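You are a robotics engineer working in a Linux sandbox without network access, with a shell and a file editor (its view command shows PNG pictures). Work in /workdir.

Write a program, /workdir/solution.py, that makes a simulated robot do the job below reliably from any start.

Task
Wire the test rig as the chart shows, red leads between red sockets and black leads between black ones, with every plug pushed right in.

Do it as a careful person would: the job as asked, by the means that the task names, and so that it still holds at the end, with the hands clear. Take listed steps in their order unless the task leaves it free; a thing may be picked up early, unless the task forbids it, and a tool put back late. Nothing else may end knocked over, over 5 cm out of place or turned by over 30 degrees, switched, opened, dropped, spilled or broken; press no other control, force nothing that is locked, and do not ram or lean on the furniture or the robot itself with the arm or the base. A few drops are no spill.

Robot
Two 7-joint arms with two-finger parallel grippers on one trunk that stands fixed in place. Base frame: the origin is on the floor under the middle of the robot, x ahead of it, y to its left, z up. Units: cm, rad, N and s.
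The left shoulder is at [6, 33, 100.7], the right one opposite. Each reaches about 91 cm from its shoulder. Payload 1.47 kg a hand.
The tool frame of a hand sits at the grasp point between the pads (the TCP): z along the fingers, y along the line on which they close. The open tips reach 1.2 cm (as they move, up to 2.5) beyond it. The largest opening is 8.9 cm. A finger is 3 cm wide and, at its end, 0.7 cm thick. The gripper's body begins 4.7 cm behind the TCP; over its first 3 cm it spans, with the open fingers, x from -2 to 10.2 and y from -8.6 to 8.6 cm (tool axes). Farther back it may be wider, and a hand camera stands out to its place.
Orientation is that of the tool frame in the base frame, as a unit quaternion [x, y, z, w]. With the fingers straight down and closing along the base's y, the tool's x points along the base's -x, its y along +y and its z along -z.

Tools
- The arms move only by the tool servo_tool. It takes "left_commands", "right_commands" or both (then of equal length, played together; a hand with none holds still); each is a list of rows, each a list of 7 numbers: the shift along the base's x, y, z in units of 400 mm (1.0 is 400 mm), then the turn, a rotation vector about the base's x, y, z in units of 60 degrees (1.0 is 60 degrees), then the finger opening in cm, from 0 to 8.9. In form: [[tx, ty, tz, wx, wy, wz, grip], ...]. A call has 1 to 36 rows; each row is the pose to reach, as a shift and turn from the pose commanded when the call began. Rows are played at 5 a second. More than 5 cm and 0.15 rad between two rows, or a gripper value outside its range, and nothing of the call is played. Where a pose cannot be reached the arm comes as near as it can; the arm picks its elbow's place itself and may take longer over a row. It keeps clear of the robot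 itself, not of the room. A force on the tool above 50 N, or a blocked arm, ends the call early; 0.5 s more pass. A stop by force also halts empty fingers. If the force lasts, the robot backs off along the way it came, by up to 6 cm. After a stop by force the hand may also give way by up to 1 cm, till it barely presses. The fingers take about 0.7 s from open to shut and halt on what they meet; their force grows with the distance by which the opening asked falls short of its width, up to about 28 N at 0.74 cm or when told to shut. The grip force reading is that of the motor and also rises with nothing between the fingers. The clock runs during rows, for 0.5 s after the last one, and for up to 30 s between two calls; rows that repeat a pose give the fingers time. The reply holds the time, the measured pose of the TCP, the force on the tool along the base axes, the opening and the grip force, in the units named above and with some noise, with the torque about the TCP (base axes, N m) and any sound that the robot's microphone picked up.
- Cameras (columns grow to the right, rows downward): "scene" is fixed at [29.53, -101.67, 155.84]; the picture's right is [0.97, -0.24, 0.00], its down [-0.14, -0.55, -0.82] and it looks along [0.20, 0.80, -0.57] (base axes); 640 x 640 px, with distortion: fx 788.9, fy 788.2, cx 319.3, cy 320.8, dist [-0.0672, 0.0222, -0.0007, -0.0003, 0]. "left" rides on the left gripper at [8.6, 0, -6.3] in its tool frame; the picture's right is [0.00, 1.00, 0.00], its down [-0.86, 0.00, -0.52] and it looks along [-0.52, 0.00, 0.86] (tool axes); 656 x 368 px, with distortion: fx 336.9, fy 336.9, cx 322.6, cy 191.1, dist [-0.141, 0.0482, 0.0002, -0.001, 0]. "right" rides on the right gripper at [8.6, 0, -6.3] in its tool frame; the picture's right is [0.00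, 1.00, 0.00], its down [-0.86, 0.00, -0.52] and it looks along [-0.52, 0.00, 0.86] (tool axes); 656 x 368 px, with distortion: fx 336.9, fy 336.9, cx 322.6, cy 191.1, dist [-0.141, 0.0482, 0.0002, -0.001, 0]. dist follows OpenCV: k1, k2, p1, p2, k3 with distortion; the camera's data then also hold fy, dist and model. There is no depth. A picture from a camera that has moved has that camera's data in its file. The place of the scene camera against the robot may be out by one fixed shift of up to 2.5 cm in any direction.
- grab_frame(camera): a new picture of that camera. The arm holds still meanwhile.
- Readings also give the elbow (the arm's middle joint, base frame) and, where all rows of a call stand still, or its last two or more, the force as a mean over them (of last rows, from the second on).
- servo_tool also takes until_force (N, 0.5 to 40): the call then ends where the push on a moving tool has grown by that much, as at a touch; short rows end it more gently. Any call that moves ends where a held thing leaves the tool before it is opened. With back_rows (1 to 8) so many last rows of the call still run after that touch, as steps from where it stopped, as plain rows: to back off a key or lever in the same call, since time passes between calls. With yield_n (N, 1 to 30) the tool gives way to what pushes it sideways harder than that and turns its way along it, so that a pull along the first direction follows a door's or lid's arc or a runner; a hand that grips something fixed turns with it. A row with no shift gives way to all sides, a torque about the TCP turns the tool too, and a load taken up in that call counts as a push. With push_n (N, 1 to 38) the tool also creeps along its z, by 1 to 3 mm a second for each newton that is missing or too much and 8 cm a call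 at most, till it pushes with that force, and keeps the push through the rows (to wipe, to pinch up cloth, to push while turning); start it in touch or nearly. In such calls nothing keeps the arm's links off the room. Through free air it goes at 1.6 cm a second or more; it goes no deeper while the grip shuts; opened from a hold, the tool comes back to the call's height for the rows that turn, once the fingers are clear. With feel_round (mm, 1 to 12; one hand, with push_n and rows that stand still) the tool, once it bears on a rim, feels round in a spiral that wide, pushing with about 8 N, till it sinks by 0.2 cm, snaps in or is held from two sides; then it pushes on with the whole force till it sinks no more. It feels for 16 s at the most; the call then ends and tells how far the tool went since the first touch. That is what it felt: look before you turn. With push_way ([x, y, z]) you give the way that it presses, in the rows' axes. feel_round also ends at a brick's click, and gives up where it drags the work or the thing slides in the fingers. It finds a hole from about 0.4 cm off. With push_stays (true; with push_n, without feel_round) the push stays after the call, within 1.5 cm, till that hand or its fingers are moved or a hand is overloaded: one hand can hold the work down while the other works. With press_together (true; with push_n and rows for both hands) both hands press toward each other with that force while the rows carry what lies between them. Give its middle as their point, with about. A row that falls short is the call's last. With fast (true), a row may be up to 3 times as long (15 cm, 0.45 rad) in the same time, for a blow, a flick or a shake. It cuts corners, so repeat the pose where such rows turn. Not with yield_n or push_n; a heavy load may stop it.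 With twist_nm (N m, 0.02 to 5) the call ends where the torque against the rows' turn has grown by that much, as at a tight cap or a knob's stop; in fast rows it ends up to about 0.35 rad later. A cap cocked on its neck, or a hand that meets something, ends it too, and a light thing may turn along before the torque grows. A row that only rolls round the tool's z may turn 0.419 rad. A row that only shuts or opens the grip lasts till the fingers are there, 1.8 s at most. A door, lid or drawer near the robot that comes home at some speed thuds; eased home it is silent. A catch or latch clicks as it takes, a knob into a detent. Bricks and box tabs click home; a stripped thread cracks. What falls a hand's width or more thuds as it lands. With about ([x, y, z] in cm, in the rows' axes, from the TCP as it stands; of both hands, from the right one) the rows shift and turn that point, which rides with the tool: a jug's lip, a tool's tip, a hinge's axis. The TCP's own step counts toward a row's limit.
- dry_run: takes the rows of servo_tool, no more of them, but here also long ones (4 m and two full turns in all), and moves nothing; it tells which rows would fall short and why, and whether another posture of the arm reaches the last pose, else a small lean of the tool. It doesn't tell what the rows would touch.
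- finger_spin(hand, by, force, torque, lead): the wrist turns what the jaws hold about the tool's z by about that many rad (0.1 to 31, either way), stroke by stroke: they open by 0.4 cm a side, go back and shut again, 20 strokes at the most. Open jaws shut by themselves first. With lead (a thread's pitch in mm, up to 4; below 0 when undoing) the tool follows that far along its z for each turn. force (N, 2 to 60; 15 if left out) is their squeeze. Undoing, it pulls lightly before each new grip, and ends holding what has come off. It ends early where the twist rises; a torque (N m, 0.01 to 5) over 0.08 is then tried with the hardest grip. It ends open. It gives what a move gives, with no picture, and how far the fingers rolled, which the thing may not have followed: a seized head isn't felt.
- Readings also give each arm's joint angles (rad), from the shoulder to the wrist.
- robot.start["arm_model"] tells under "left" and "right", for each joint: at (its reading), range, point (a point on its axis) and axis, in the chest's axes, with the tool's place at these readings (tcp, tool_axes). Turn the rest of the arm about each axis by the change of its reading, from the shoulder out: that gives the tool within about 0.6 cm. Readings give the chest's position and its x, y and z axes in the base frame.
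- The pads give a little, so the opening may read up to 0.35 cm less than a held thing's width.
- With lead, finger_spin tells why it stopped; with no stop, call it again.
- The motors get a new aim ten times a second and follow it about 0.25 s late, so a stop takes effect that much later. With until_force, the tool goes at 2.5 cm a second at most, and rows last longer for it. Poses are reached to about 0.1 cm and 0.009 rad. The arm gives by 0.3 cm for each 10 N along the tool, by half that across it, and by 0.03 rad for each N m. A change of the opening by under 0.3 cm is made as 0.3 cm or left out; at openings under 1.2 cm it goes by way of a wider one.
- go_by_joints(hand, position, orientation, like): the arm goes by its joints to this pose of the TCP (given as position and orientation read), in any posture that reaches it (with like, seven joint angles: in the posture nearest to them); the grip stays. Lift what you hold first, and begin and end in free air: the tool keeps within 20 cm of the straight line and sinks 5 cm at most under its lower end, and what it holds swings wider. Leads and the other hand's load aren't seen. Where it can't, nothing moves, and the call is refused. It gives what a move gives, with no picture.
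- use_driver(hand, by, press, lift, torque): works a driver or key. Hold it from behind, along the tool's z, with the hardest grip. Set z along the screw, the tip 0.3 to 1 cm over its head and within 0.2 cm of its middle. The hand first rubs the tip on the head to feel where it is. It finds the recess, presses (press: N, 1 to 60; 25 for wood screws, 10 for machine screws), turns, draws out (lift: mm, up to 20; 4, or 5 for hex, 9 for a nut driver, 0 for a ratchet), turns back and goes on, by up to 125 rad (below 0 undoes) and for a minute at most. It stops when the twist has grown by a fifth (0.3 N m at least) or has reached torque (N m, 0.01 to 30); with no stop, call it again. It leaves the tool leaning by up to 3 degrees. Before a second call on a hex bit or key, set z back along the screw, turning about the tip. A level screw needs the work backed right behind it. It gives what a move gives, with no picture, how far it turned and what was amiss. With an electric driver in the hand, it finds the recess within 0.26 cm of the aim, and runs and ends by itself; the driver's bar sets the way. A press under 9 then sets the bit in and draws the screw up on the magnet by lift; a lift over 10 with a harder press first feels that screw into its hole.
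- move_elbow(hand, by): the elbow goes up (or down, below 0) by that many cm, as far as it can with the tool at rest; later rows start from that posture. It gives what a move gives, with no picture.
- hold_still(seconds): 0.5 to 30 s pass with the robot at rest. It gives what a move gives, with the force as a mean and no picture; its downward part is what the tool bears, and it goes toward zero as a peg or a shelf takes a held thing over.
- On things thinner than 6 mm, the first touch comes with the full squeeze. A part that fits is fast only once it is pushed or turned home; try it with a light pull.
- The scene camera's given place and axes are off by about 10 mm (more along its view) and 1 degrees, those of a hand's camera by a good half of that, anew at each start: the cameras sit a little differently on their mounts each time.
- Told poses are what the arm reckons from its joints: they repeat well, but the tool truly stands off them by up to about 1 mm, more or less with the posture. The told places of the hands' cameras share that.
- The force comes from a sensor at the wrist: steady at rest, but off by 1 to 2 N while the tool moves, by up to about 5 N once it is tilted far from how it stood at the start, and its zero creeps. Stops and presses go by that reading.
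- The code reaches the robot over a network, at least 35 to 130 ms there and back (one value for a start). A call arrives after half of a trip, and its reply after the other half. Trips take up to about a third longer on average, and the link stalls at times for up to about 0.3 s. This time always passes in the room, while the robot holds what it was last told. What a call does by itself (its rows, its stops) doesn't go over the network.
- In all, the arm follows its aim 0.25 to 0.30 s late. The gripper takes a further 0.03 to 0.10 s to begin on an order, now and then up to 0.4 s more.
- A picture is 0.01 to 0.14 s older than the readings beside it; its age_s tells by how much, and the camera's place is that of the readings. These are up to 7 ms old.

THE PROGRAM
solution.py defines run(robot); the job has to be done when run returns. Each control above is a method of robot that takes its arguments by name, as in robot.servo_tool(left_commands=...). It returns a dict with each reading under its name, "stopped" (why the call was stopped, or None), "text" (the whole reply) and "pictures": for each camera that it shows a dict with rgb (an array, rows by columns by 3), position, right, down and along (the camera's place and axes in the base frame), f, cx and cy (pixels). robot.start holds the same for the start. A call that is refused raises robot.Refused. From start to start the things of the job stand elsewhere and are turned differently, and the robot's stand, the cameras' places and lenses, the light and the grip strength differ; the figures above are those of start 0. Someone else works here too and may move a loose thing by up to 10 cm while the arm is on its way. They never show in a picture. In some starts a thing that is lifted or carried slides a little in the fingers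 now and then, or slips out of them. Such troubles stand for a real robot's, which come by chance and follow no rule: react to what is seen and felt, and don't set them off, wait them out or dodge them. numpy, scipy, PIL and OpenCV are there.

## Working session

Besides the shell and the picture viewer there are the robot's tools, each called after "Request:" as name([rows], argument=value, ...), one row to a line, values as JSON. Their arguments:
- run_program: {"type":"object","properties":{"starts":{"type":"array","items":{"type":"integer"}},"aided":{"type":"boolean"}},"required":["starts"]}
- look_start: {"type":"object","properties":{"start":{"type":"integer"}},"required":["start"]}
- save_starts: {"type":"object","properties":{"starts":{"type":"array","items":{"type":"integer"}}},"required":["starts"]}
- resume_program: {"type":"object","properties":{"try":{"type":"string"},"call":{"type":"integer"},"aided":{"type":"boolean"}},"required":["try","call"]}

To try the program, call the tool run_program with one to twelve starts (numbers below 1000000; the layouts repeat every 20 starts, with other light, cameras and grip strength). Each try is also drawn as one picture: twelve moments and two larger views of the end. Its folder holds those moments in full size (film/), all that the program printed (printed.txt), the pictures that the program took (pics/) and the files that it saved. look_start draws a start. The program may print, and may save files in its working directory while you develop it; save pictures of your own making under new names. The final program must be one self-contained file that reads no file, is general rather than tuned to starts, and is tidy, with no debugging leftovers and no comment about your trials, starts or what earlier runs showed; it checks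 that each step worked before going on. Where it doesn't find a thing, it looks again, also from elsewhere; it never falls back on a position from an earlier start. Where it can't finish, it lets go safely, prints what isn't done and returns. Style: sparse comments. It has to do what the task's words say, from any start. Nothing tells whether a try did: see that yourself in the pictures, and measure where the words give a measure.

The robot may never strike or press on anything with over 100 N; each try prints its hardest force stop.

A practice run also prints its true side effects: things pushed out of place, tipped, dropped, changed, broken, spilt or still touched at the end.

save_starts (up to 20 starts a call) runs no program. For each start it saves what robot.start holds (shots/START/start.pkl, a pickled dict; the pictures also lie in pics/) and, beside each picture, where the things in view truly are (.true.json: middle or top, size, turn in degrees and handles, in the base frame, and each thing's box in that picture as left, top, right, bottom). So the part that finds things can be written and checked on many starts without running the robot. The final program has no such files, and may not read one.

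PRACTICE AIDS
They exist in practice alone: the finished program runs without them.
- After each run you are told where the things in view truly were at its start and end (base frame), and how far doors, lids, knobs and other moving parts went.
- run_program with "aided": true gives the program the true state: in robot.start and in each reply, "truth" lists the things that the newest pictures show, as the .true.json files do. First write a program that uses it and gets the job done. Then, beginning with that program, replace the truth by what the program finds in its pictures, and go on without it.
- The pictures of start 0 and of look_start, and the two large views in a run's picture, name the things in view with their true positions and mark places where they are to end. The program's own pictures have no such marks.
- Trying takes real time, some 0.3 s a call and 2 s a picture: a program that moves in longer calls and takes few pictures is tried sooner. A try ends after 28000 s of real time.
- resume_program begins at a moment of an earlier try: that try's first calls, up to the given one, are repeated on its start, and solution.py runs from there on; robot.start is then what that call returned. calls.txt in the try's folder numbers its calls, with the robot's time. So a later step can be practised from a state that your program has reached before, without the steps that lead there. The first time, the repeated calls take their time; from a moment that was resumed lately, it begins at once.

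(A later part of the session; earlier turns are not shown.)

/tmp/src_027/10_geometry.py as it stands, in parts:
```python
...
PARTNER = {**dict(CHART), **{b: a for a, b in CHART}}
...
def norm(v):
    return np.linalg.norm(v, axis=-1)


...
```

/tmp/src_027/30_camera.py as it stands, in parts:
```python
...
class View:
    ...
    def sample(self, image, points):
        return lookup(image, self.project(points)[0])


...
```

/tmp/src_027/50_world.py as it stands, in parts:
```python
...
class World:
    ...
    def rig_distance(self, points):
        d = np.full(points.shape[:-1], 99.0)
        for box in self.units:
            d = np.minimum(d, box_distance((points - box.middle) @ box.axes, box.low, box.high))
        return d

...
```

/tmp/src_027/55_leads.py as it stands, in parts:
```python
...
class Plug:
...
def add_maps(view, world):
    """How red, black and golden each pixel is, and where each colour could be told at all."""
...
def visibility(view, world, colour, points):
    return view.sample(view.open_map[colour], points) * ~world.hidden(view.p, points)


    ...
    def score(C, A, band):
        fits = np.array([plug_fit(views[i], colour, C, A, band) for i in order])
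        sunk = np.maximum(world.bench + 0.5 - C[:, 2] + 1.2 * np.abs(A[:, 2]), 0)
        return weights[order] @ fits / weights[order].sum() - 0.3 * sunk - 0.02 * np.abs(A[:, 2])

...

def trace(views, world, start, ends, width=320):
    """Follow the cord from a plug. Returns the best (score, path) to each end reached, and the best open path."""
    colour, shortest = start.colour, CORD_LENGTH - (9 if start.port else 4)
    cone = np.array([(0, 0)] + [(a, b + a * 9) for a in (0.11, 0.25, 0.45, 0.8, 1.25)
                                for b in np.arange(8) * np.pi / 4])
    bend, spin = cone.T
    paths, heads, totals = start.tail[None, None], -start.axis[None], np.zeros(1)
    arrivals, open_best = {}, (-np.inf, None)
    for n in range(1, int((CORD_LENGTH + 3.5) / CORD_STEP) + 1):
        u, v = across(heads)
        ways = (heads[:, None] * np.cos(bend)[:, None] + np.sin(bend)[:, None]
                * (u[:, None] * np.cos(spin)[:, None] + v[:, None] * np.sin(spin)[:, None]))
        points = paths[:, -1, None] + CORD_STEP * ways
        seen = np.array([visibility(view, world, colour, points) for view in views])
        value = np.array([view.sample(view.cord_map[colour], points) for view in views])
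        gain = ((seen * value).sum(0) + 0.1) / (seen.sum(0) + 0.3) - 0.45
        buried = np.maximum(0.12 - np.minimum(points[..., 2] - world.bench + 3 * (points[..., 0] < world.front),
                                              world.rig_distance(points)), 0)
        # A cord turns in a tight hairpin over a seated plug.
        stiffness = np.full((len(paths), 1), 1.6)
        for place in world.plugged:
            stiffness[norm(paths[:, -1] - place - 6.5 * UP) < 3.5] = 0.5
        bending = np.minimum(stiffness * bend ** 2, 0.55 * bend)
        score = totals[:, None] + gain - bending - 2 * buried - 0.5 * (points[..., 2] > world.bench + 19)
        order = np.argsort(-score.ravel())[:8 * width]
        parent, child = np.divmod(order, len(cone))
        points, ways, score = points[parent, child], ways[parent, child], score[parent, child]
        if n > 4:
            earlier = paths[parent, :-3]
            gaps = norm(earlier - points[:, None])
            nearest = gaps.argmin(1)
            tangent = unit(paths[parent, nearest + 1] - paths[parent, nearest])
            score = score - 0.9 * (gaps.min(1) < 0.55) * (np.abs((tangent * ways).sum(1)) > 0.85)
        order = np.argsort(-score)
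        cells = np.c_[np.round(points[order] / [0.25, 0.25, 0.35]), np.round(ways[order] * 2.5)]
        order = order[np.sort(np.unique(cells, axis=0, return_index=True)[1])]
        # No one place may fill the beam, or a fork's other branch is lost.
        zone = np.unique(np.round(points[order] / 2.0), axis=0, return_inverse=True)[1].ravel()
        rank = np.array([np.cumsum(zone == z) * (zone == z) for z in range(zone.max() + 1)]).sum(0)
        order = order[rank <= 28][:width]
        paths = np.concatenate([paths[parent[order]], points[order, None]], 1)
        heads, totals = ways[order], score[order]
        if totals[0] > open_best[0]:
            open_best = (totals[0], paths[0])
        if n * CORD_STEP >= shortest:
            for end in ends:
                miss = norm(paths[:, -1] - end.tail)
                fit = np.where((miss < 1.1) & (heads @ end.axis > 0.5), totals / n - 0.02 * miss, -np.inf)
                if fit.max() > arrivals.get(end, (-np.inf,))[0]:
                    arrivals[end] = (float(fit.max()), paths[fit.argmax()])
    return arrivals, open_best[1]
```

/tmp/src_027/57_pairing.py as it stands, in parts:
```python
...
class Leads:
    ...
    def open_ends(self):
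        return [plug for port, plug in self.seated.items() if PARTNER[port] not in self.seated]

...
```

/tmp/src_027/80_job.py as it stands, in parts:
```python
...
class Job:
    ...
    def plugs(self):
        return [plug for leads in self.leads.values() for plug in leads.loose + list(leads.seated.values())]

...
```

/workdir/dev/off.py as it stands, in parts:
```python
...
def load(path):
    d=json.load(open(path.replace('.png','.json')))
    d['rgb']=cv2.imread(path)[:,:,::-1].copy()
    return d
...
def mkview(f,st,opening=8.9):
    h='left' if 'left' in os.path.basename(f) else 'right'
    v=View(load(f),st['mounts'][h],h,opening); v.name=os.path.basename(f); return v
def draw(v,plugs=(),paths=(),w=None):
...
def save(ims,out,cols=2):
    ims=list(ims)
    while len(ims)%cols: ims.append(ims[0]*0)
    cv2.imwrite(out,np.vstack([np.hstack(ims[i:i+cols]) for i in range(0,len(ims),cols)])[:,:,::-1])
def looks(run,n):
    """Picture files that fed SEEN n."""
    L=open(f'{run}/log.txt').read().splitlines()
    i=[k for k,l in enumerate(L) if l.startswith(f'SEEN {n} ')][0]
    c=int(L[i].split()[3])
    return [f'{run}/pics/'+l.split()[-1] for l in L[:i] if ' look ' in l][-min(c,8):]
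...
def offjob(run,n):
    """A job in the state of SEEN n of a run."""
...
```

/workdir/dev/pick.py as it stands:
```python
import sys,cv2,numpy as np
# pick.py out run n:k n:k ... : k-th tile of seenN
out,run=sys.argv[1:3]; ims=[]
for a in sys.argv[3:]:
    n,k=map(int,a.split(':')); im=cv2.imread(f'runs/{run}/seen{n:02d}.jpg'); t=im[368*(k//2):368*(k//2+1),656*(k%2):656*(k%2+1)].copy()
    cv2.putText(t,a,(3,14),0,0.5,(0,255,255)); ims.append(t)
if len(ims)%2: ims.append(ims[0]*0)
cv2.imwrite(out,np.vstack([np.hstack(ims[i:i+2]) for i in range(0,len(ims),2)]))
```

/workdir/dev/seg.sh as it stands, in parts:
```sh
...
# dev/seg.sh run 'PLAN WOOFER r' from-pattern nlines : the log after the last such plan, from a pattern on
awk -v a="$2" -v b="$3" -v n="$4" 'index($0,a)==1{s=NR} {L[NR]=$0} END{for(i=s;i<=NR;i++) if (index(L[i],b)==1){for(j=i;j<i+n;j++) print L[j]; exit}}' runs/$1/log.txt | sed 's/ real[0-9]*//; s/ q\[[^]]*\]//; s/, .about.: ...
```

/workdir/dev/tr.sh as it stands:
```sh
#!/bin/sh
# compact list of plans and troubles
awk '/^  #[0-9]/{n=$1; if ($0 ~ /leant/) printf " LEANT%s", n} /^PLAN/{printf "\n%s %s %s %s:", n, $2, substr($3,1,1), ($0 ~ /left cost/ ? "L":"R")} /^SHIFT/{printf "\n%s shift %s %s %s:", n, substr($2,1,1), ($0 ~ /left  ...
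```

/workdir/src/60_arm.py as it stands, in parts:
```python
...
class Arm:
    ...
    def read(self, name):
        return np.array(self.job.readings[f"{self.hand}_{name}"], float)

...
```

```bash
cd /workdir; grep '^SHIFT' runs/027_start136/log.txt | sed -n 6,10p | cut -c1-200; grep -A4 '^SEEN 1[78] ' runs/027_start136/log.txt | grep -v '#' | cut -c1-150;  sh dev/tr.sh 027_start114 | grep -n 'cord'; python3 dev/pick.py v/a.png 027_start136 17:0 17:1 17:2 17:3
```

```text
SHIFT b[52.7  48.44 74.66][-0.38  0.92  0.03]0.87 left cost 1.97 grasp 1.92 cord retreat [-0.01 -0.22  0.97] axis [-1.  0. -0.] centre [-0.5   0.    1.52] open 3.0
SHIFT b[52.66 48.3  74.59][-0.38  0.92  0.01]0.87 left cost 1.98 grasp 1.92 cord retreat [-0.01 -0.22  0.97] axis [ 1. -0. -0.] centre [-0.5   0.    1.52] open 3.0
SHIFT b[52.7  48.42 74.64][-0.38  0.92  0.02]0.91 left cost 2.09 grasp 2.03 cord retreat [-0.1  -0.79  0.6 ] axis [-1.  0. -0.] centre [-0.5  -0.    1.52] open 3.0
SHIFT b[52.68 48.4  74.59][-0.38  0.93  0.  ]0.89 left cost 2.19 grasp 2.12 cord retreat [-0.33 -0.61  0.73] axis [ 1.  0. -0.] centre [-0.5  -0.    1.52] open 3.0
SHIFT b[52.67 48.41 74.64][-0.38  0.92  0.02]0.89 left cost 2.32 grasp 2.24 cord retreat [-0.33 -0.61  0.73] axis [-1. -0. -0.] centre [-0.5   0.    1.52] open 3.0
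SEEN 17 views 4 bench 74.08
      0 IN b[61.22 18.83 81.21][-0. -0. -1.]0.90 mate 1 2.0 cord 55 gap 1.4 
      1  b[52.7  48.44 74.66][-0.38  0.92  0.03]0.87 mate 0 2.0 cord 52 gap 4.3 
   option 0.00 OUT b[52.7  48.44 74.66][-0.38  0.92  0.03]0.87 None
SHIFT b[52.7  48.44 74.66][-0.38  0.92  0.03]0.87 left cost 1.97 grasp 1.92 cord retreat [-0.01 -0.22  0.97] axis [-1.  0. -0.] centre [-0.5   0.    1
--
SEEN 18 views 4 bench 74.08
      0 IN b[61.22 18.83 81.21][-0. -0. -1.]0.90 mate 1 1.8 cord 55 gap 1.4 
      1  b[52.66 48.3  74.59][-0.38  0.92  0.01]0.87 mate 0 1.8 cord 52 gap 4.3 
   option 0.00 OUT b[52.66 48.3  74.59][-0.38  0.92  0.01]0.87 None
SHIFT b[52.66 48.3  74.59][-0.38  0.92  0.01]0.87 left cost 1.98 grasp 1.92 cord retreat [-0.01 -0.22  0.97] axis [ 1. -0. -0.] centre [-0.5   0.    1
15:#507 shift b L cord: [#515 the fingers closed to 0.0 cm, which is not the width] s15
16:#529 shift b L cord: [#536 the fingers closed to 0.0 cm, which is not the width] s16
```

View /workdir/v/a.png

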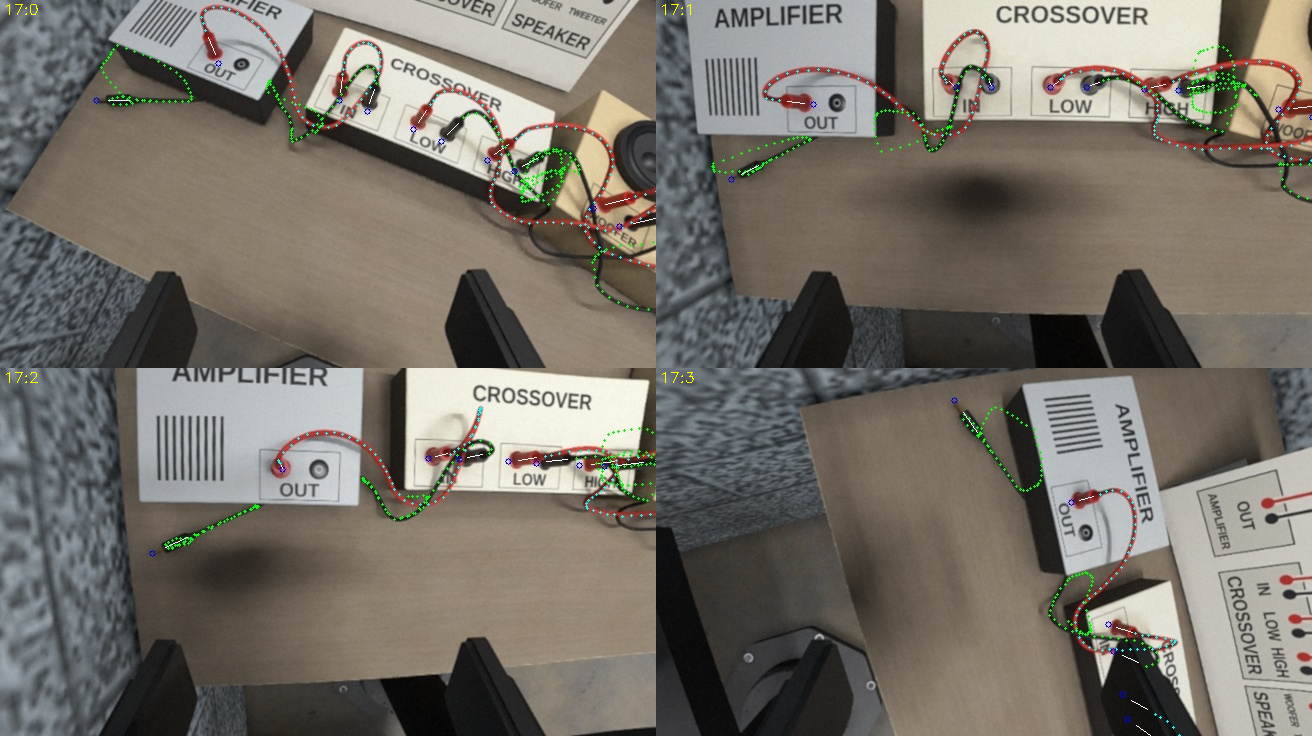

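```bash
cd /workdir; cat > /tmp/c2.py <<'E'
exec(open('/workdir/dev/off.py').read())
out=[]
for run in sorted(glob.glob('runs/027_*'))[int(sys.argv[1])::2]:
    prev=[]
    for n in range(1,len(glob.glob(run+'/seen*.pkl'))+1):
        job,st=offjob(run,n); w=job.world
        new=[p for p in job.plugs() if p.cord is not None and not any(c.shape==p.cord.shape and np.allclose(c,p.cord) for c in prev)]
        prev=[p.cord for p in job.plugs() if p.cord is not None]
        if not new: continue
        views=[mkview(f,st) for f in looks(run,n)]
        for v in views: add_maps(v,w)
        for p in new:
            c=p.cord; seen=np.array([visibility(v,w,p.colour,c) for v in views]); val=np.array([v.sample(v.cord_map[p.colour],c) for v in views])
            arr=any(o is not p and o.colour==p.colour and norm(c[-1]-o.tail)<1.3 for o in job.plugs()) and len(c)>35
            out.append(dict(run=run,n=n,colour=p.colour,port=p.port,arr=arr,cord=c,seen=seen,val=val,centre=p.centre,axis=p.axis,done=bool(p.port and PARTNER[p.port] in job.leads[p.colour].seated),rig=w.rig_distance(c),bench=w.bench))
pickle.dump(out,open(f'/tmp/c2_{sys.argv[1]}.pkl','wb'))
E
export OMP_NUM_THREADS=1 OPENBLAS_NUM_THREADS=1; time (python3 /tmp/c2.py 0 & python3 /tmp/c2.py 1; wait)
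cat > /tmp/c3.py <<'E'
import pickle,numpy as np,itertools
D=sum((pickle.load(open(f'/tmp/c2_{i}.pkl','rb')) for i in (0,1)),[])
def run(m): return max([len(list(g)) for k,g in itertools.groupby(m) if k],default=0)
for d in D:
    s=d['seen']; d['g']=((s*d['val']).sum(0)+0.1)/(s.sum(0)+0.3)-0.45
for colour in ('red','black'):
  for arr in (True,False):
    S=[d for d in D if d['colour']==colour and d['arr']==arr]
    print(colour,arr,len(S),'done',sum(d['done'] for d in S))
    for th in (0,0.1,0.2): print('   ',th,np.bincount(np.minimum([run(d['g']<th) for d in S],12)))
for d in D:
    if not d['arr'] and not d['done'] and d['run'][-3:] in('136','114') and d['n'] in (1,14,15,17):
        print(d['run'][-3:],d['n'],d['colour'],d['port'],''.join(str(int(np.clip((g+0.45)*10,0,9))) for g in d['g']))
E
python3 /tmp/c3.py
```

```text
red True 331 done 165
    0 [252  59  12   6   0   0   2]
    0.1 [200  87  22  16   2   0   0   0   2   0   0   2]
    0.2 [144  84  56  32   4   4   0   1   0   2   0   0   4]
red False 32 done 24
    0 [10 13  6  0  1  1  0  1]
    0.1 [2 9 5 5 3 4 0 0 0 0 0 2 2]
    0.2 [1 8 2 5 4 4 2 0 0 0 0 2 4]
black True 297 done 105
    0 [174  64  40  10   3   2   0   0   0   0   0   0   4]
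    0.1 [130  80  46  30   2   0   3   0   0   0   0   0   6]
    0.2 [86 56 68 30 26 18  6  0  0  0  0  0  7]
black False 142 done 71
    0 [39 31 28 14  6  6  4  1  2  2  1  2  6]
    0.1 [21 23 26 21 11  6  9  3  3  2  3  5  9]
    0.2 [17 12 23 14 15  7  8  7  9  2  3  7 18]
114 14 black None 88776665745888878984448888877844468888888888844469999
114 14 black IN 8888888888887888778888667888888887788888444447777788888
136 1 red None 9999988888778888777775766644444677678777778899999998999
136 1 red None 989888888888888888886444
136 1 black None 9888888888777777766776676666
136 1 black None 9887777687777744444344466564555555555558987654288733333
136 14 black None 8777777777777767777555368888444444333444444444785558856
136 14 black None 8777776668756644444444447677663335688999889887887999999
136 17 black IN 9888667878889578888887678754444566555553433337278877788
real	1m44.847s
user	3m12.500s
sys	0m5.476s
```

```bash
cd /workdir; sh dev/tr.sh 027_start114 | tail -8; awk '/^  #[0-9]/{n=substr($1,2)+0} n>=505&&n<=516' runs/027_start114/log.txt | sed 's/ real[0-9]*//; s/ q\[[^]]*\]//' | cut -c1-170 | grep -v 'go_by'; python3 dev/pick.py v/a.png 027_start114 14:0 14:1 14:2 14:3
```

```text
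#337 LOW b L: 1.69! s10
#371 IN r L: 1.81! s11
#407 OUT r L: [#423 a plug could not be carried to its socket (stopped i] s12
#435 OUT r L: 1.57! s13
#471 IN b L: 1.69! s14
#507 shift b L cord: [#515 the fingers closed to 0.0 cm, which is not the width] s15
#529 shift b L cord: [#536 the fingers closed to 0.0 cm, which is not the width] s16
#548 OUT b L: 1.79! s17 s18 s19
  #507 look left 557_left.png
ARCH red OUT [('IN', 0.33)] OK
SEEN 14 views 4 bench 74.04
      0 IN b[65.01 23.85 81.22][-0. -0. -1.]0.95 mate 1 2.8 cord 55 gap 1.4 
      1  b[52.9  39.7  74.71][-0.03  1.   -0.07]0.87 mate 0 2.8 cord 53 gap 2.7 
   option 0.00 OUT b[52.9  39.7  74.71][-0.03  1.   -0.07]0.87 left cost 10.67 grasp 7.23 barrel retreat [-0.26  0.06  0.96
SHIFT b[52.9  39.7  74.71][-0.03  1.   -0.07]0.87 left cost 3.24 grasp 2.77 cord retreat [-0.94 -0.23  0.25] axis [-1. -0. -0.] centre [-0.5   0.    1.52] open 3.0
  #508 servo left n1  t1160.1 p[45.91, 35.86, 101.49] F[0.1, -0.6, -0.5] w3.04   
  #512 servo left n8 {'until_force': 3} t1173.5 p[59.31, 21.81, 83.9] F[-0.2, -0.2, -0.4] w3.04   
TOUCH False [0.01 0.99 0.  ]
  #513 servo left n1  t1174.8 p[59.31, 21.81, 83.9] F[-0.1, -0.2, -0.5] w0.0   
  #514 servo left n1  t1176.2 p[59.31, 21.81, 83.9] F[-0.2, -0.1, -0.4] w3.0   
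  #515 servo left n2 {'until_force': 5} t1178.9 p[55.44, 20.98, 86.9] F[0.0, 0.2, -0.3] w3.0   
OUT-IN, black: the fingers closed to 0.0 cm, which is not the width of the cord
  #516 servo left n1 {'until_force': 5.0} t1179.8 p[55.47, 20.95, 86.9] F[0.0, 0.2, -0.2] w3.0   
```

View /workdir/v/a.png

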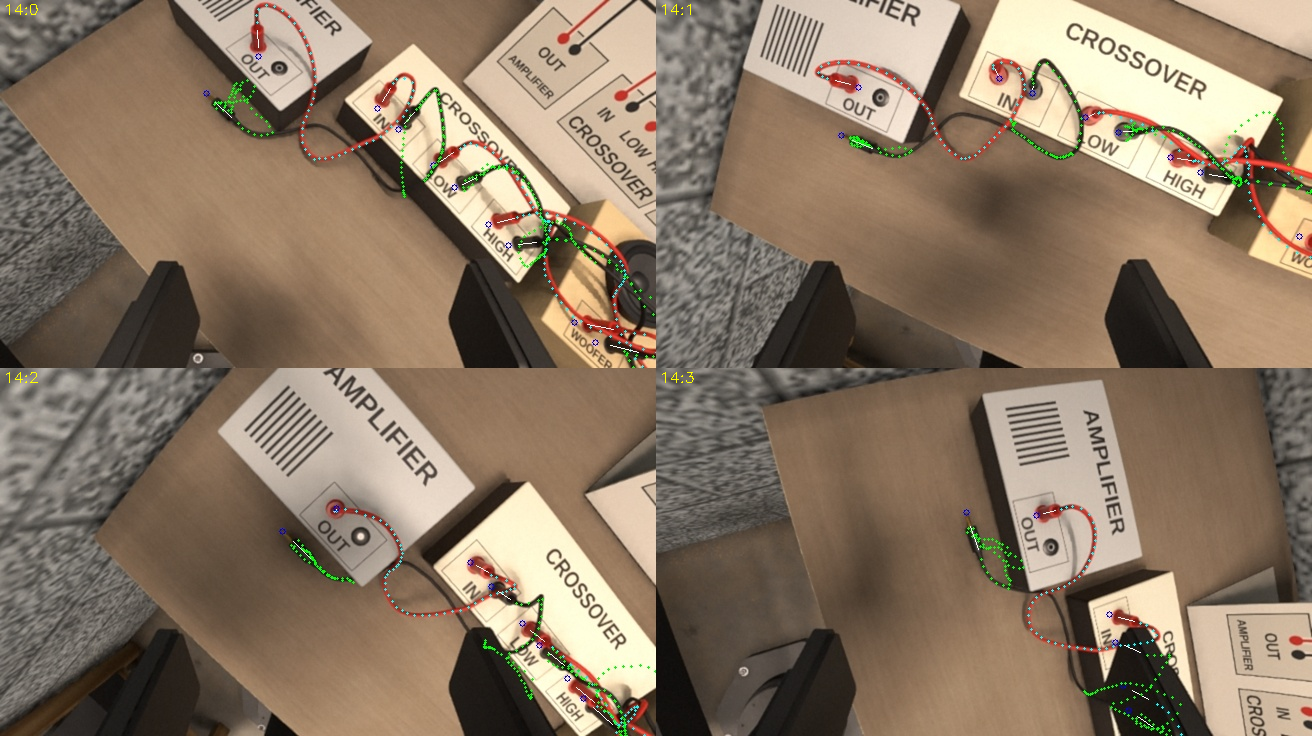

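```bash
cd /workdir; cp -r src /tmp/src_032; python3 - <<'E'
f='src/55_leads.py'; s=open(f).read()
s=s.replace('''def trace(views, world, start, ends, width=320):''','''def evidence(views, world, colour, points):
    """What the views say for a cord at these points; below 0 they speak against it, or can't tell."""
    seen = np.array([visibility(view, world, colour, points) for view in views])
    value = np.array([view.sample(view.cord_map[colour], points) for view in views])
    return ((seen * value).sum(0) + 0.1) / (seen.sum(0) + 0.3) - 0.45


def sure_part(views, world, colour, path):
    """A path up to the first long stretch that the views do not bear out."""
    weak = np.r_[evidence(views, world, colour, path) < 0.1, [True] * 5]
    return path[:max(1, np.argmax(np.convolve(weak, np.ones(5), "valid") == 5))]


def trace(views, world, start, ends, width=320):''')
s=s.replace('''        seen = np.array([visibility(view, world, colour, points) for view in views])
        value = np.array([view.sample(view.cord_map[colour], points) for view in views])
        gain = ((seen * value).sum(0) + 0.1) / (seen.sum(0) + 0.3) - 0.45
        buried''','''        gain = evidence(views, world, colour, points)
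        for plug in [start] + ends:
            gain[norm(points - plug.centre) < 1.7] = -0.3
        buried''')
s=s.replace('''        points, ways, score = points[parent, child], ways[parent, child], score[parent, child]
''','''        points, ways, score, gain = (part[parent, child] for part in (points, ways, score, gain))
''')
s=s.replace('''            score = score - 0.9 * (gaps.min(1) < 0.55) * (np.abs((tangent * ways).sum(1)) > 0.85)
''','''            score -= 0.6 * (gaps.min(1) < 0.55) * (np.abs((tangent * ways).sum(1)) > 0.85)
            score -= (gaps.min(1) < 0.9) * np.maximum(gain, 0)
''')
s=s.replace('''    return arrivals, open_best[1]''','''    return arrivals, sure_part(views, world, colour, open_best[1])''')
open(f,'w').write(s)
E
cat > /tmp/c4.py <<'E'
exec(open('/workdir/dev/off.py').read())
new=trace
exec(open('/tmp/src_032/55_leads.py').read().split('def trace')[1].join(['def old','']))
res=[]
for run in sorted(glob.glob('runs/027_*'))[int(sys.argv[1])::2]:
    for n in range(2,len(glob.glob(run+'/seen*.pkl'))+1):
        if run.endswith('136') and n>18: break
        job,st=offjob(run,n); w=job.world; L=job.leads['black']
        oe=[e for e in L.open_ends() if e.mate is not None]
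        if not oe: continue
        views=[mkview(f,st) for f in looks(run,n)]
        for v in views: add_maps(v,w)
        ends=L.open_ends()+L.loose; r=[]
        for f in (old,new):
            for p in (oe[0],oe[0].mate):
                a,path=f(views,w,p,[e for e in ends if e is not p])
                r.append((round(a[p.mate][0],2) if p.mate in a else 0, sum(v[0]>0.12 for e,v in a.items() if e is not p.mate),len(path)))
        if min(x[0] for x in r)<0.12 or any(x[1] for x in r): print(run[-3:],n,r,flush=True)
        res.append([x[0]>0.12 for x in r])
print(len(res),np.sum(res,0))
E
export OMP_NUM_THREADS=1 OPENBLAS_NUM_THREADS=1; time (python3 /tmp/c4.py 0 > /tmp/o0 & python3 /tmp/c4.py 1 >/tmp/o1; wait); cat /tmp/o0 /tmp/o1
```

```text
101 4 [(0, 0, 55), (0.32, 0, 55), (0, 0, 55), (0.32, 0, 55)]
101 8 [(0, 0, 55), (0.37, 0, 55), (0, 0, 13), (0.37, 0, 55)]
114 9 [(0, 0, 55), (0.29, 0, 55), (0, 0, 53), (0.29, 0, 55)]
114 14 [(0, 0, 55), (0, 0, 53), (0, 0, 40), (0, 0, 55)]
114 15 [(0, 0, 55), (0.01, 0, 55), (0, 0, 44), (0.01, 0, 17)]
114 16 [(0, 0, 54), (0, 0, 55), (0, 0, 39), (0, 0, 55)]
120 11 [(0, 0, 55), (0.26, 0, 55), (0, 0, 55), (0.26, 0, 55)]
124 13 [(0, 0, 47), (0, 0, 55), (0, 0, 47), (0.29, 0, 54)]
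130 4 [(0, 0, 55), (0.37, 0, 55), (0, 0, 55), (0.37, 0, 55)]
132 4 [(0.38, 0, 55), (0, 0, 55), (0.38, 0, 54), (0, 0, 55)]
132 18 [(0, 0, 50), (0.25, 0, 55), (0, 0, 50), (0.25, 0, 52)]
25 [15 20 15 21]
108 5 [(0, 0, 55), (0, 0, 55), (0, 0, 26), (0, 0, 27)]
108 7 [(0, 0, 55), (0.31, 0, 55), (0, 0, 55), (0.31, 0, 55)]
108 16 [(0, 0, 32), (0.23, 0, 55), (0, 0, 32), (0.23, 0, 55)]
136 4 [(0.34, 1, 55), (0.34, 0, 55), (0, 1, 54), (0, 0, 55)]
136 8 [(0, 0, 51), (0.26, 0, 55), (0, 0, 50), (0.26, 0, 55)]
136 9 [(0, 0, 55), (0.28, 0, 55), (0, 0, 55), (0, 0, 55)]
136 17 [(0, 0, 55), (0, 0, 52), (0, 0, 27), (0, 0, 15)]
136 18 [(0, 0, 55), (0, 0, 51), (0, 0, 27), (0, 0, 15)]
29 [22 26 21 24]
real	4m20.166s
user	8m8.624s
sys	0m8.641s
```

```bash
cd /workdir; cat > /tmp/c5.py <<'E'
exec(open('/workdir/dev/off.py').read())
run,n=sys.argv[1],int(sys.argv[2]); run='runs/'+run
job,st=offjob(run,n); w=job.world; L=job.leads['black']
views=[mkview(f,st) for f in looks(run,n)]
for v in views: add_maps(v,w)
ends=L.open_ends()+L.loose; e=L.open_ends()[0]
paths=[trace(views,w,p,[x for x in ends if x is not p])[1] for p in (e,e.mate)]
for c in paths: print(''.join(str(int(np.clip((g+0.45)*10,0,9))) for g in evidence(views,w,'black',c)), (c[::4,2]-w.bench).round(1))
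ims=[]
for v in views:
    ims.append(draw(v,[],paths)); v.rgb=np.dstack([v.cord_map['black']*255,v.cord_map['black']*255*v.open_map['black'],v.open_map['black']*90]).astype(np.uint8); ims.append(draw(v))
save(ims,'v/a.png')
E
export OMP_NUM_THREADS=1 OPENBLAS_NUM_THREADS=1; python3 /tmp/c5.py 027_start114 14
```

```text
8888888888887888778888667888888887788888 [ 9.7 11.   9.5  7.9  7.  10.1 13.2 16.  17.4 14.3]
8877666574588887898445883565566367245466558884745777777 [0.8 1.1 3.3 5.7 6.2 3.1 0.4 0.2 0.7 0.4 0.5 1.5 2.7 4.7]
```

View /workdir/v/a.png

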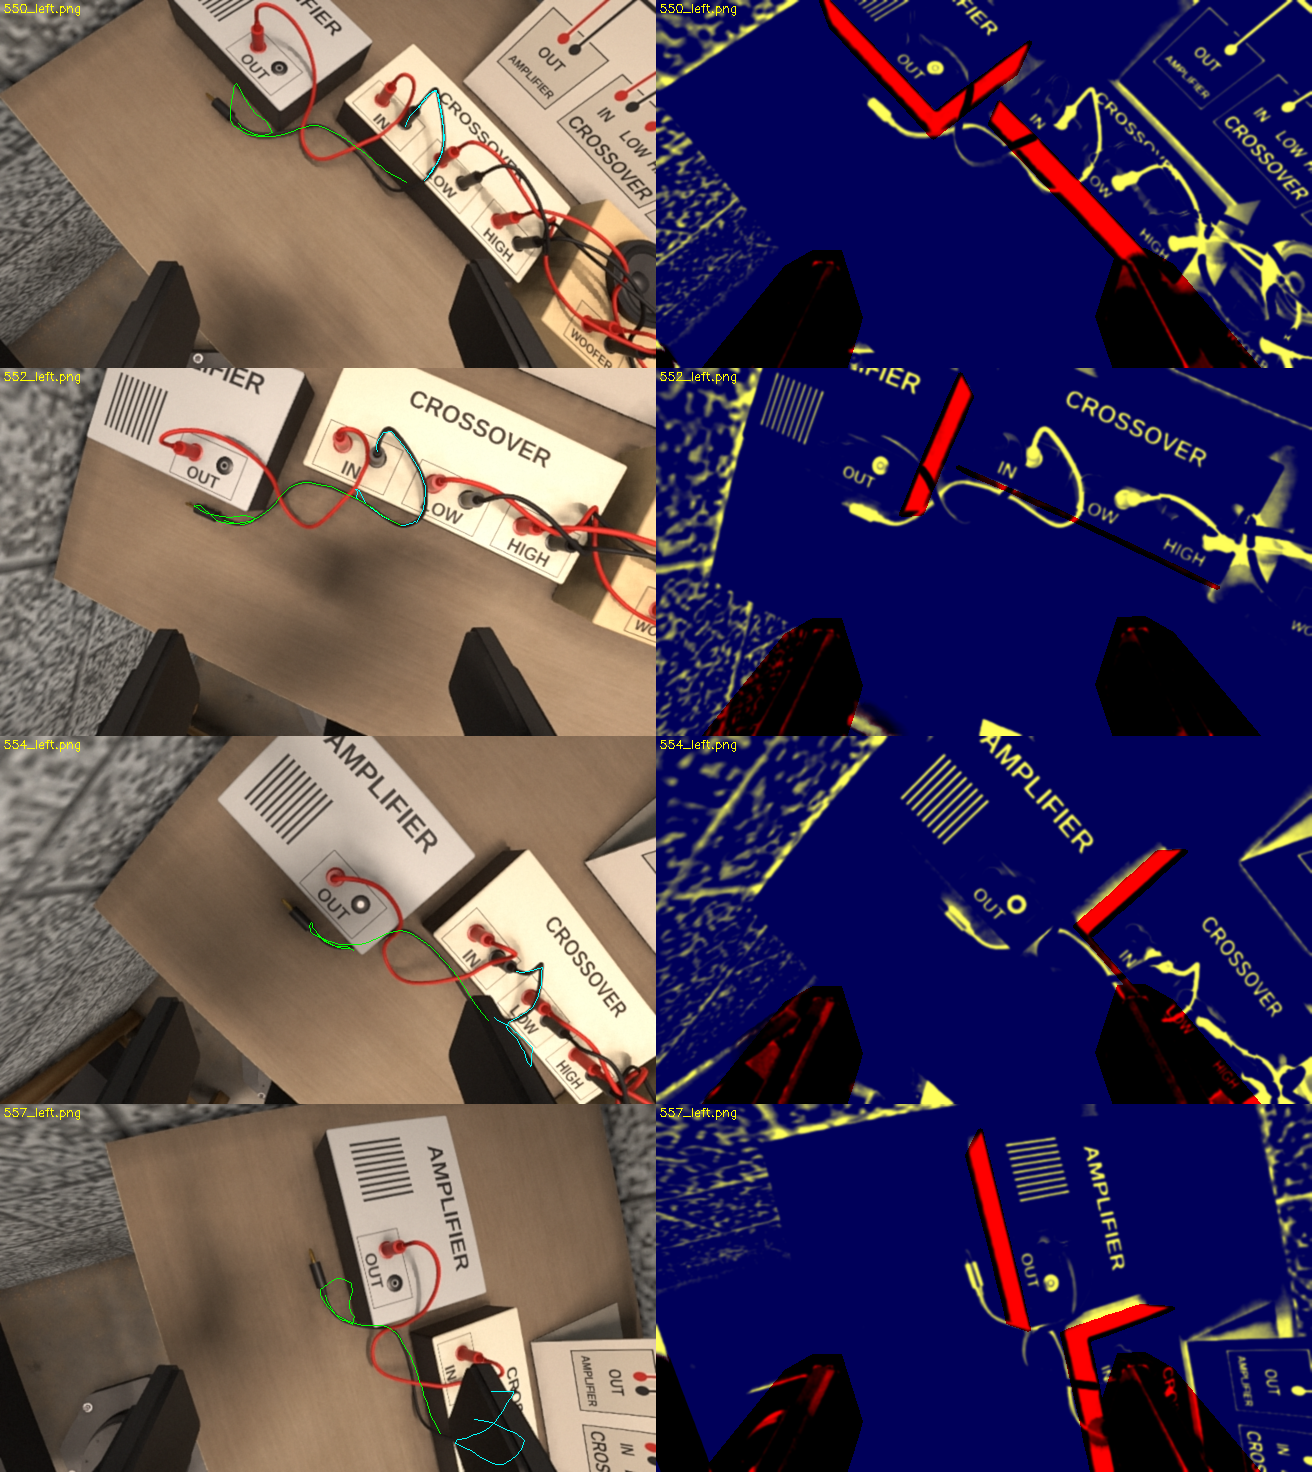

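```bash
cd /workdir; cat > /tmp/c6.py <<'E'
exec(open('/workdir/dev/off.py').read())
src='def evidence'+open('src/55_leads.py').read().split('def evidence')[1]
A=lambda s:s.replace('''        for plug in [start] + ends:
            gain[norm(points - plug.centre) < 1.7] = -0.3
''','')
B=lambda s:s.replace('score -= 0.6 *','score -= 0.9 *').replace("            score -= (gaps.min(1) < 0.9) * np.maximum(gain, 0)\n",'')
K=lambda s:s.replace('+ 0.1) / (seen.sum(0) + 0.3) - 0.45','+ 0.3) / (seen.sum(0) + 0.9) - 0.42')
H=lambda s:s.replace('- 2 * buried','- 2 * buried - np.clip(0.03 * (points[..., 2] - world.bench - 1), 0, 0.06)')
V={'old':A(B(src)),'new':src,'noplug':A(src),'nogap':B(src),'oldK':K(A(B(src))),'newK':K(src),'oldKH':H(K(A(B(src)))),'gapKH':H(K(A(src)))}
cases=[('136',4),('136',9),('124',13),('114',14),('114',15),('114',16),('108',5),('132',4),('108',16),('101',8)]
print(list(V))
for r,n in cases[int(sys.argv[1])::2]:
    run='runs/027_start'+r; job,st=offjob(run,n); w=job.world; L=job.leads['black']
    views=[mkview(f,st) for f in looks(run,n)]
    for v in views: add_maps(v,w)
    ends=L.open_ends()+L.loose; e=L.open_ends()[0]; out=[]
    for k,s in V.items():
        exec(s); o=''
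        for p in (e,e.mate):
            a,path=trace(views,w,p,[x for x in ends if x is not p])
            o+=('%2d'%(100*a[p.mate][0]) if p.mate in a else '--')+('*' if any(v[0]>0.12 for x,v in a.items() if x is not p.mate) else ' ')
        out.append(o)
    print(r,'%2d'%n,' | '.join(out),flush=True)
E
export OMP_NUM_THREADS=1 OPENBLAS_NUM_THREADS=1; time (python3 /tmp/c6.py 0 > /tmp/o0 & python3 /tmp/c6.py 1 >/tmp/o1; wait); cat /tmp/o0 /tmp/o1
```

```text
['old', 'new', 'noplug', 'nogap', 'oldK', 'newK', 'oldKH', 'gapKH']
136  4 33*33  | --*--  | 33 33  | --*--  | -- 30  | -- 23  | -- 27  | -- 27 
124 13 -- --  | -- 28  | -- --  | -- 28  | -- 23  | -- 23  | -- 20  | -- 20 
114 15 --  0  | --  0  | --  0  | --  0  | -- --  | -- --  | -- 14  | -- 14 
108  5 -- --  | -- --  | -- --  | -- --  | -- --  | -- --  | -- --  | -- -- 
108 16 -- 22  | -- 22  | -- 22  | -- 22  | -- 17  | -- 17  | -- 13  | -- 13 
['old', 'new', 'noplug', 'nogap', 'oldK', 'newK', 'oldKH', 'gapKH']
136  9 -- 27  | -- --  | -- 27  | -- --  | -- 23  | -- --  | -- 21  | -- 21 
114 14 -- --  | -- --  | -- --  | -- --  | -- 15  | -- 15  | 11 12  | 11 12 
114 16 -- --  | -- --  | -- --  | -- --  | -- 16  | -- 16  | 14 14  | 14 14 
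132  4 38 --  | 38 --  | 38 --  | 38 --  | 31 31  | 31 --  | 28 --  | 28 -- 
101  8 -- 36  | -- 36  | -- 36  | -- 36  | -- 32  | -- 32  | -- 29  | -- 29 
real	2m22.890s
user	4m40.735s
sys	0m2.979s
```

```bash
cd /workdir; python3 - <<'E'
f='src/55_leads.py'; s=open(f).read()
s=s.replace('''        for plug in [start] + ends:
            gain[norm(points - plug.centre) < 1.7] = -0.3
''','')
s=s.replace('score -= 0.6 *','score -= 0.9 *').replace("            score -= (gaps.min(1) < 0.9) * np.maximum(gain, 0)\n",'')
s=s.replace('''        points, ways, score, gain = (part[parent, child] for part in (points, ways, score, gain))
''','''        points, ways, score = points[parent, child], ways[parent, child], score[parent, child]
''')
open(f,'w').write(s)
E
cp src/55_leads.py /tmp/leads_base.py
cat > /tmp/c7.py <<'E'
exec(open('/workdir/dev/off.py').read())
src='def evidence'+open('/tmp/leads_base.py').read().split('def evidence')[1]
K=lambda s:s.replace('+ 0.1) / (seen.sum(0) + 0.3) - 0.45','+ 0.3) / (seen.sum(0) + 0.9) - 0.42')
H=lambda s:s.replace('- 2 * buried','- 2 * buried - np.clip(0.03 * (points[..., 2] - world.bench - 1), 0, 0.06)')
V={'old':src,'K':K(src),'KH':H(K(src))}
res=[]
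for run in sorted(glob.glob('runs/027_*'))[int(sys.argv[1])::2]:
  for n in range(2,len(glob.glob(run+'/seen*.pkl'))+1):
    if run.endswith('136') and n>16: break
    job,st=offjob(run,n); w=job.world
    for L in job.leads.values():
        oe=[e for e in L.open_ends() if e.mate is not None]
        if not oe: continue
        views=[mkview(f,st) for f in looks(run,n)]
        for v in views: add_maps(v,w)
        ends=L.open_ends()+L.loose; e=oe[0]; out=[]
        for k,s in V.items():
            exec(s)
            for p in (e,e.mate):
                a,path=trace(views,w,p,[x for x in ends if x is not p])
                out.append((a[p.mate][0] if p.mate in a else -1, max([v[0] for x,v in a.items() if x is not p.mate],default=-1)))
        res.append((run[-3:],n,L.colour,np.array(out).reshape(3,2,2)))
pickle.dump(res,open(f'/tmp/c7_{sys.argv[1]}.pkl','wb'))
E
export OMP_NUM_THREADS=1 OPENBLAS_NUM_THREADS=1; (python3 /tmp/c7.py 0 > /tmp/o0 2>&1 &); (python3 /tmp/c7.py 1 >/tmp/o1 2>&1 &); sed -n 292,306p src/70_plan.py; cat src/20_kinematics.py | sed -n 1,40p
```

```text
    for back, y, yaw in itertools.product((8, 10, 12.5, 15, 18), places, np.arange(12) * np.pi / 6):
        place = np.array([world.row - back, min(y, world.wall - 12), world.bench + BARREL_R])
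        goal, turned = grasp.lying(place, yaw)
        body = place + np.outer([-1.5, 0, 1.5], heading(yaw))
        cost = (np.where(clutter[:, 4:] < 3, 3.0, 4.2) - norm(clutter[:, None, :3] - body)).max(initial=0)
        cost += 0.2 * lying * max(0, (here - place) @ R @ grasp.axis)
        cost += 0.6 * max(0, 7.5 + 0.6 * grasp.trail - world.rig_distance(place))
        cost += 0.5 * max(0, 30 - place[0]) + 0.6 * (1 - np.sin(yaw)) * (grasp.kind == "barrel")
        cost += 0.08 * norm(place - here) + (0 if aim is None else 0.2 * abs(y - aim))
        cost += (0.5 if grasp.kind == "barrel" else 1.5) * norm(turn_between(R, turned))
        cost += 2 * lying * (norm(place - here) + 5 * norm(turn_between(R, turned)) < 3)
        if anchor is not None:
            cost += 2 * max(0, norm(place - 2.5 * heading(yaw) - anchor.tail) - CORD_LENGTH + grasp.trail + 7)
        lifted = p + (high - p[2]) * (grasp.retreat if lying else UP)
        crossing = (np.r_[goal[:2], max(high, goal[2] + 1)], turned)
# ---------------------------------------------------------------- arm model

# Spheres (x, y, z, radius) that wrap the hand, in the tool frame; a finger's y counts from its pad.
BODY_BALLS = np.array(
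    [[0, 0, -15, 4.2], [0, 1.6, -11, 3.4], [0, -1.6, -11, 3.4], [8.8, 0, -7.5, 2.0], [5.6, 0, -10.2, 0.9]]
    + [[0.3, y, -7, 2.5] for y in (-2.5, 0, 2.5)] + [[x, y, -5.5, 0.9] for x in (-1.3, 1.8) for y in (-4, 4)]
    + [[-4.2, y, z, 1.4] for y in (-0.6, 0.6) for z in (-8.7, -10.5)])
FINGER_BALLS = np.array(
    [[0, 4.1, -4.2, 0.9], [0, 3.5, -5.6, 0.9], [0, 0.7, -0.4, 0.7], [0, 0.7, 1.1, 0.7]]
    + [[x, y, z, 0.75] for x in (-0.6, 0.6) for y, z in ((3.0, -3.3), (2.0, -2.6), (1.05, -1.8))]
    + [[x, 0.35, z, 0.35] for x in (-1.15, 1.15) for z in (-0.7, 0.75, FINGER_TIP - 0.35)])
ARM_RADII = np.array([6.5, 6.5, 5.5, 5.5, 5.5, 5.0, 5.0, 5.0, 4.8, 4.4, 4.4, 4.4, 4.4, 4.4])
LINKS = len(ARM_RADII)


def hand_balls(opening):
    finger = FINGER_BALLS + [0, opening / 2, 0, 0]
    return np.r_[BODY_BALLS, finger, finger * [1, -1, 1, 1]]


BALL_RADII = np.r_[ARM_RADII, hand_balls(0)[:, 3]]


class Kinematics:
    def __init__(self, model, chest):
        self.at = np.array(model["at"])
        self.low, self.high = np.array(model["range"]).T
        self.points = np.array(model["point"]) + chest
        self.axes = unit(model["axis"])
        self.tcp = np.array(model["tcp"]) + chest
        self.tool = frame(np.array(model["tool_axes"][2]), np.array(model["tool_axes"][0]))
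        self.skew = np.array([np.cross(np.eye(3), a) for a in self.axes])
        self.shoulder = self.points[0]
        self.sense = np.sign(self.axes[0, 2])

    def forward(self, Q):
        Q = np.atleast_2d(Q) - self.at
        R, t = np.tile(np.eye(3), (len(Q), 1, 1)), np.zeros((len(Q), 3))
        points, axes = np.empty((len(Q), 7, 3)), np.empty((len(Q), 7, 3))
        for i, K in enumerate(self.skew):
```

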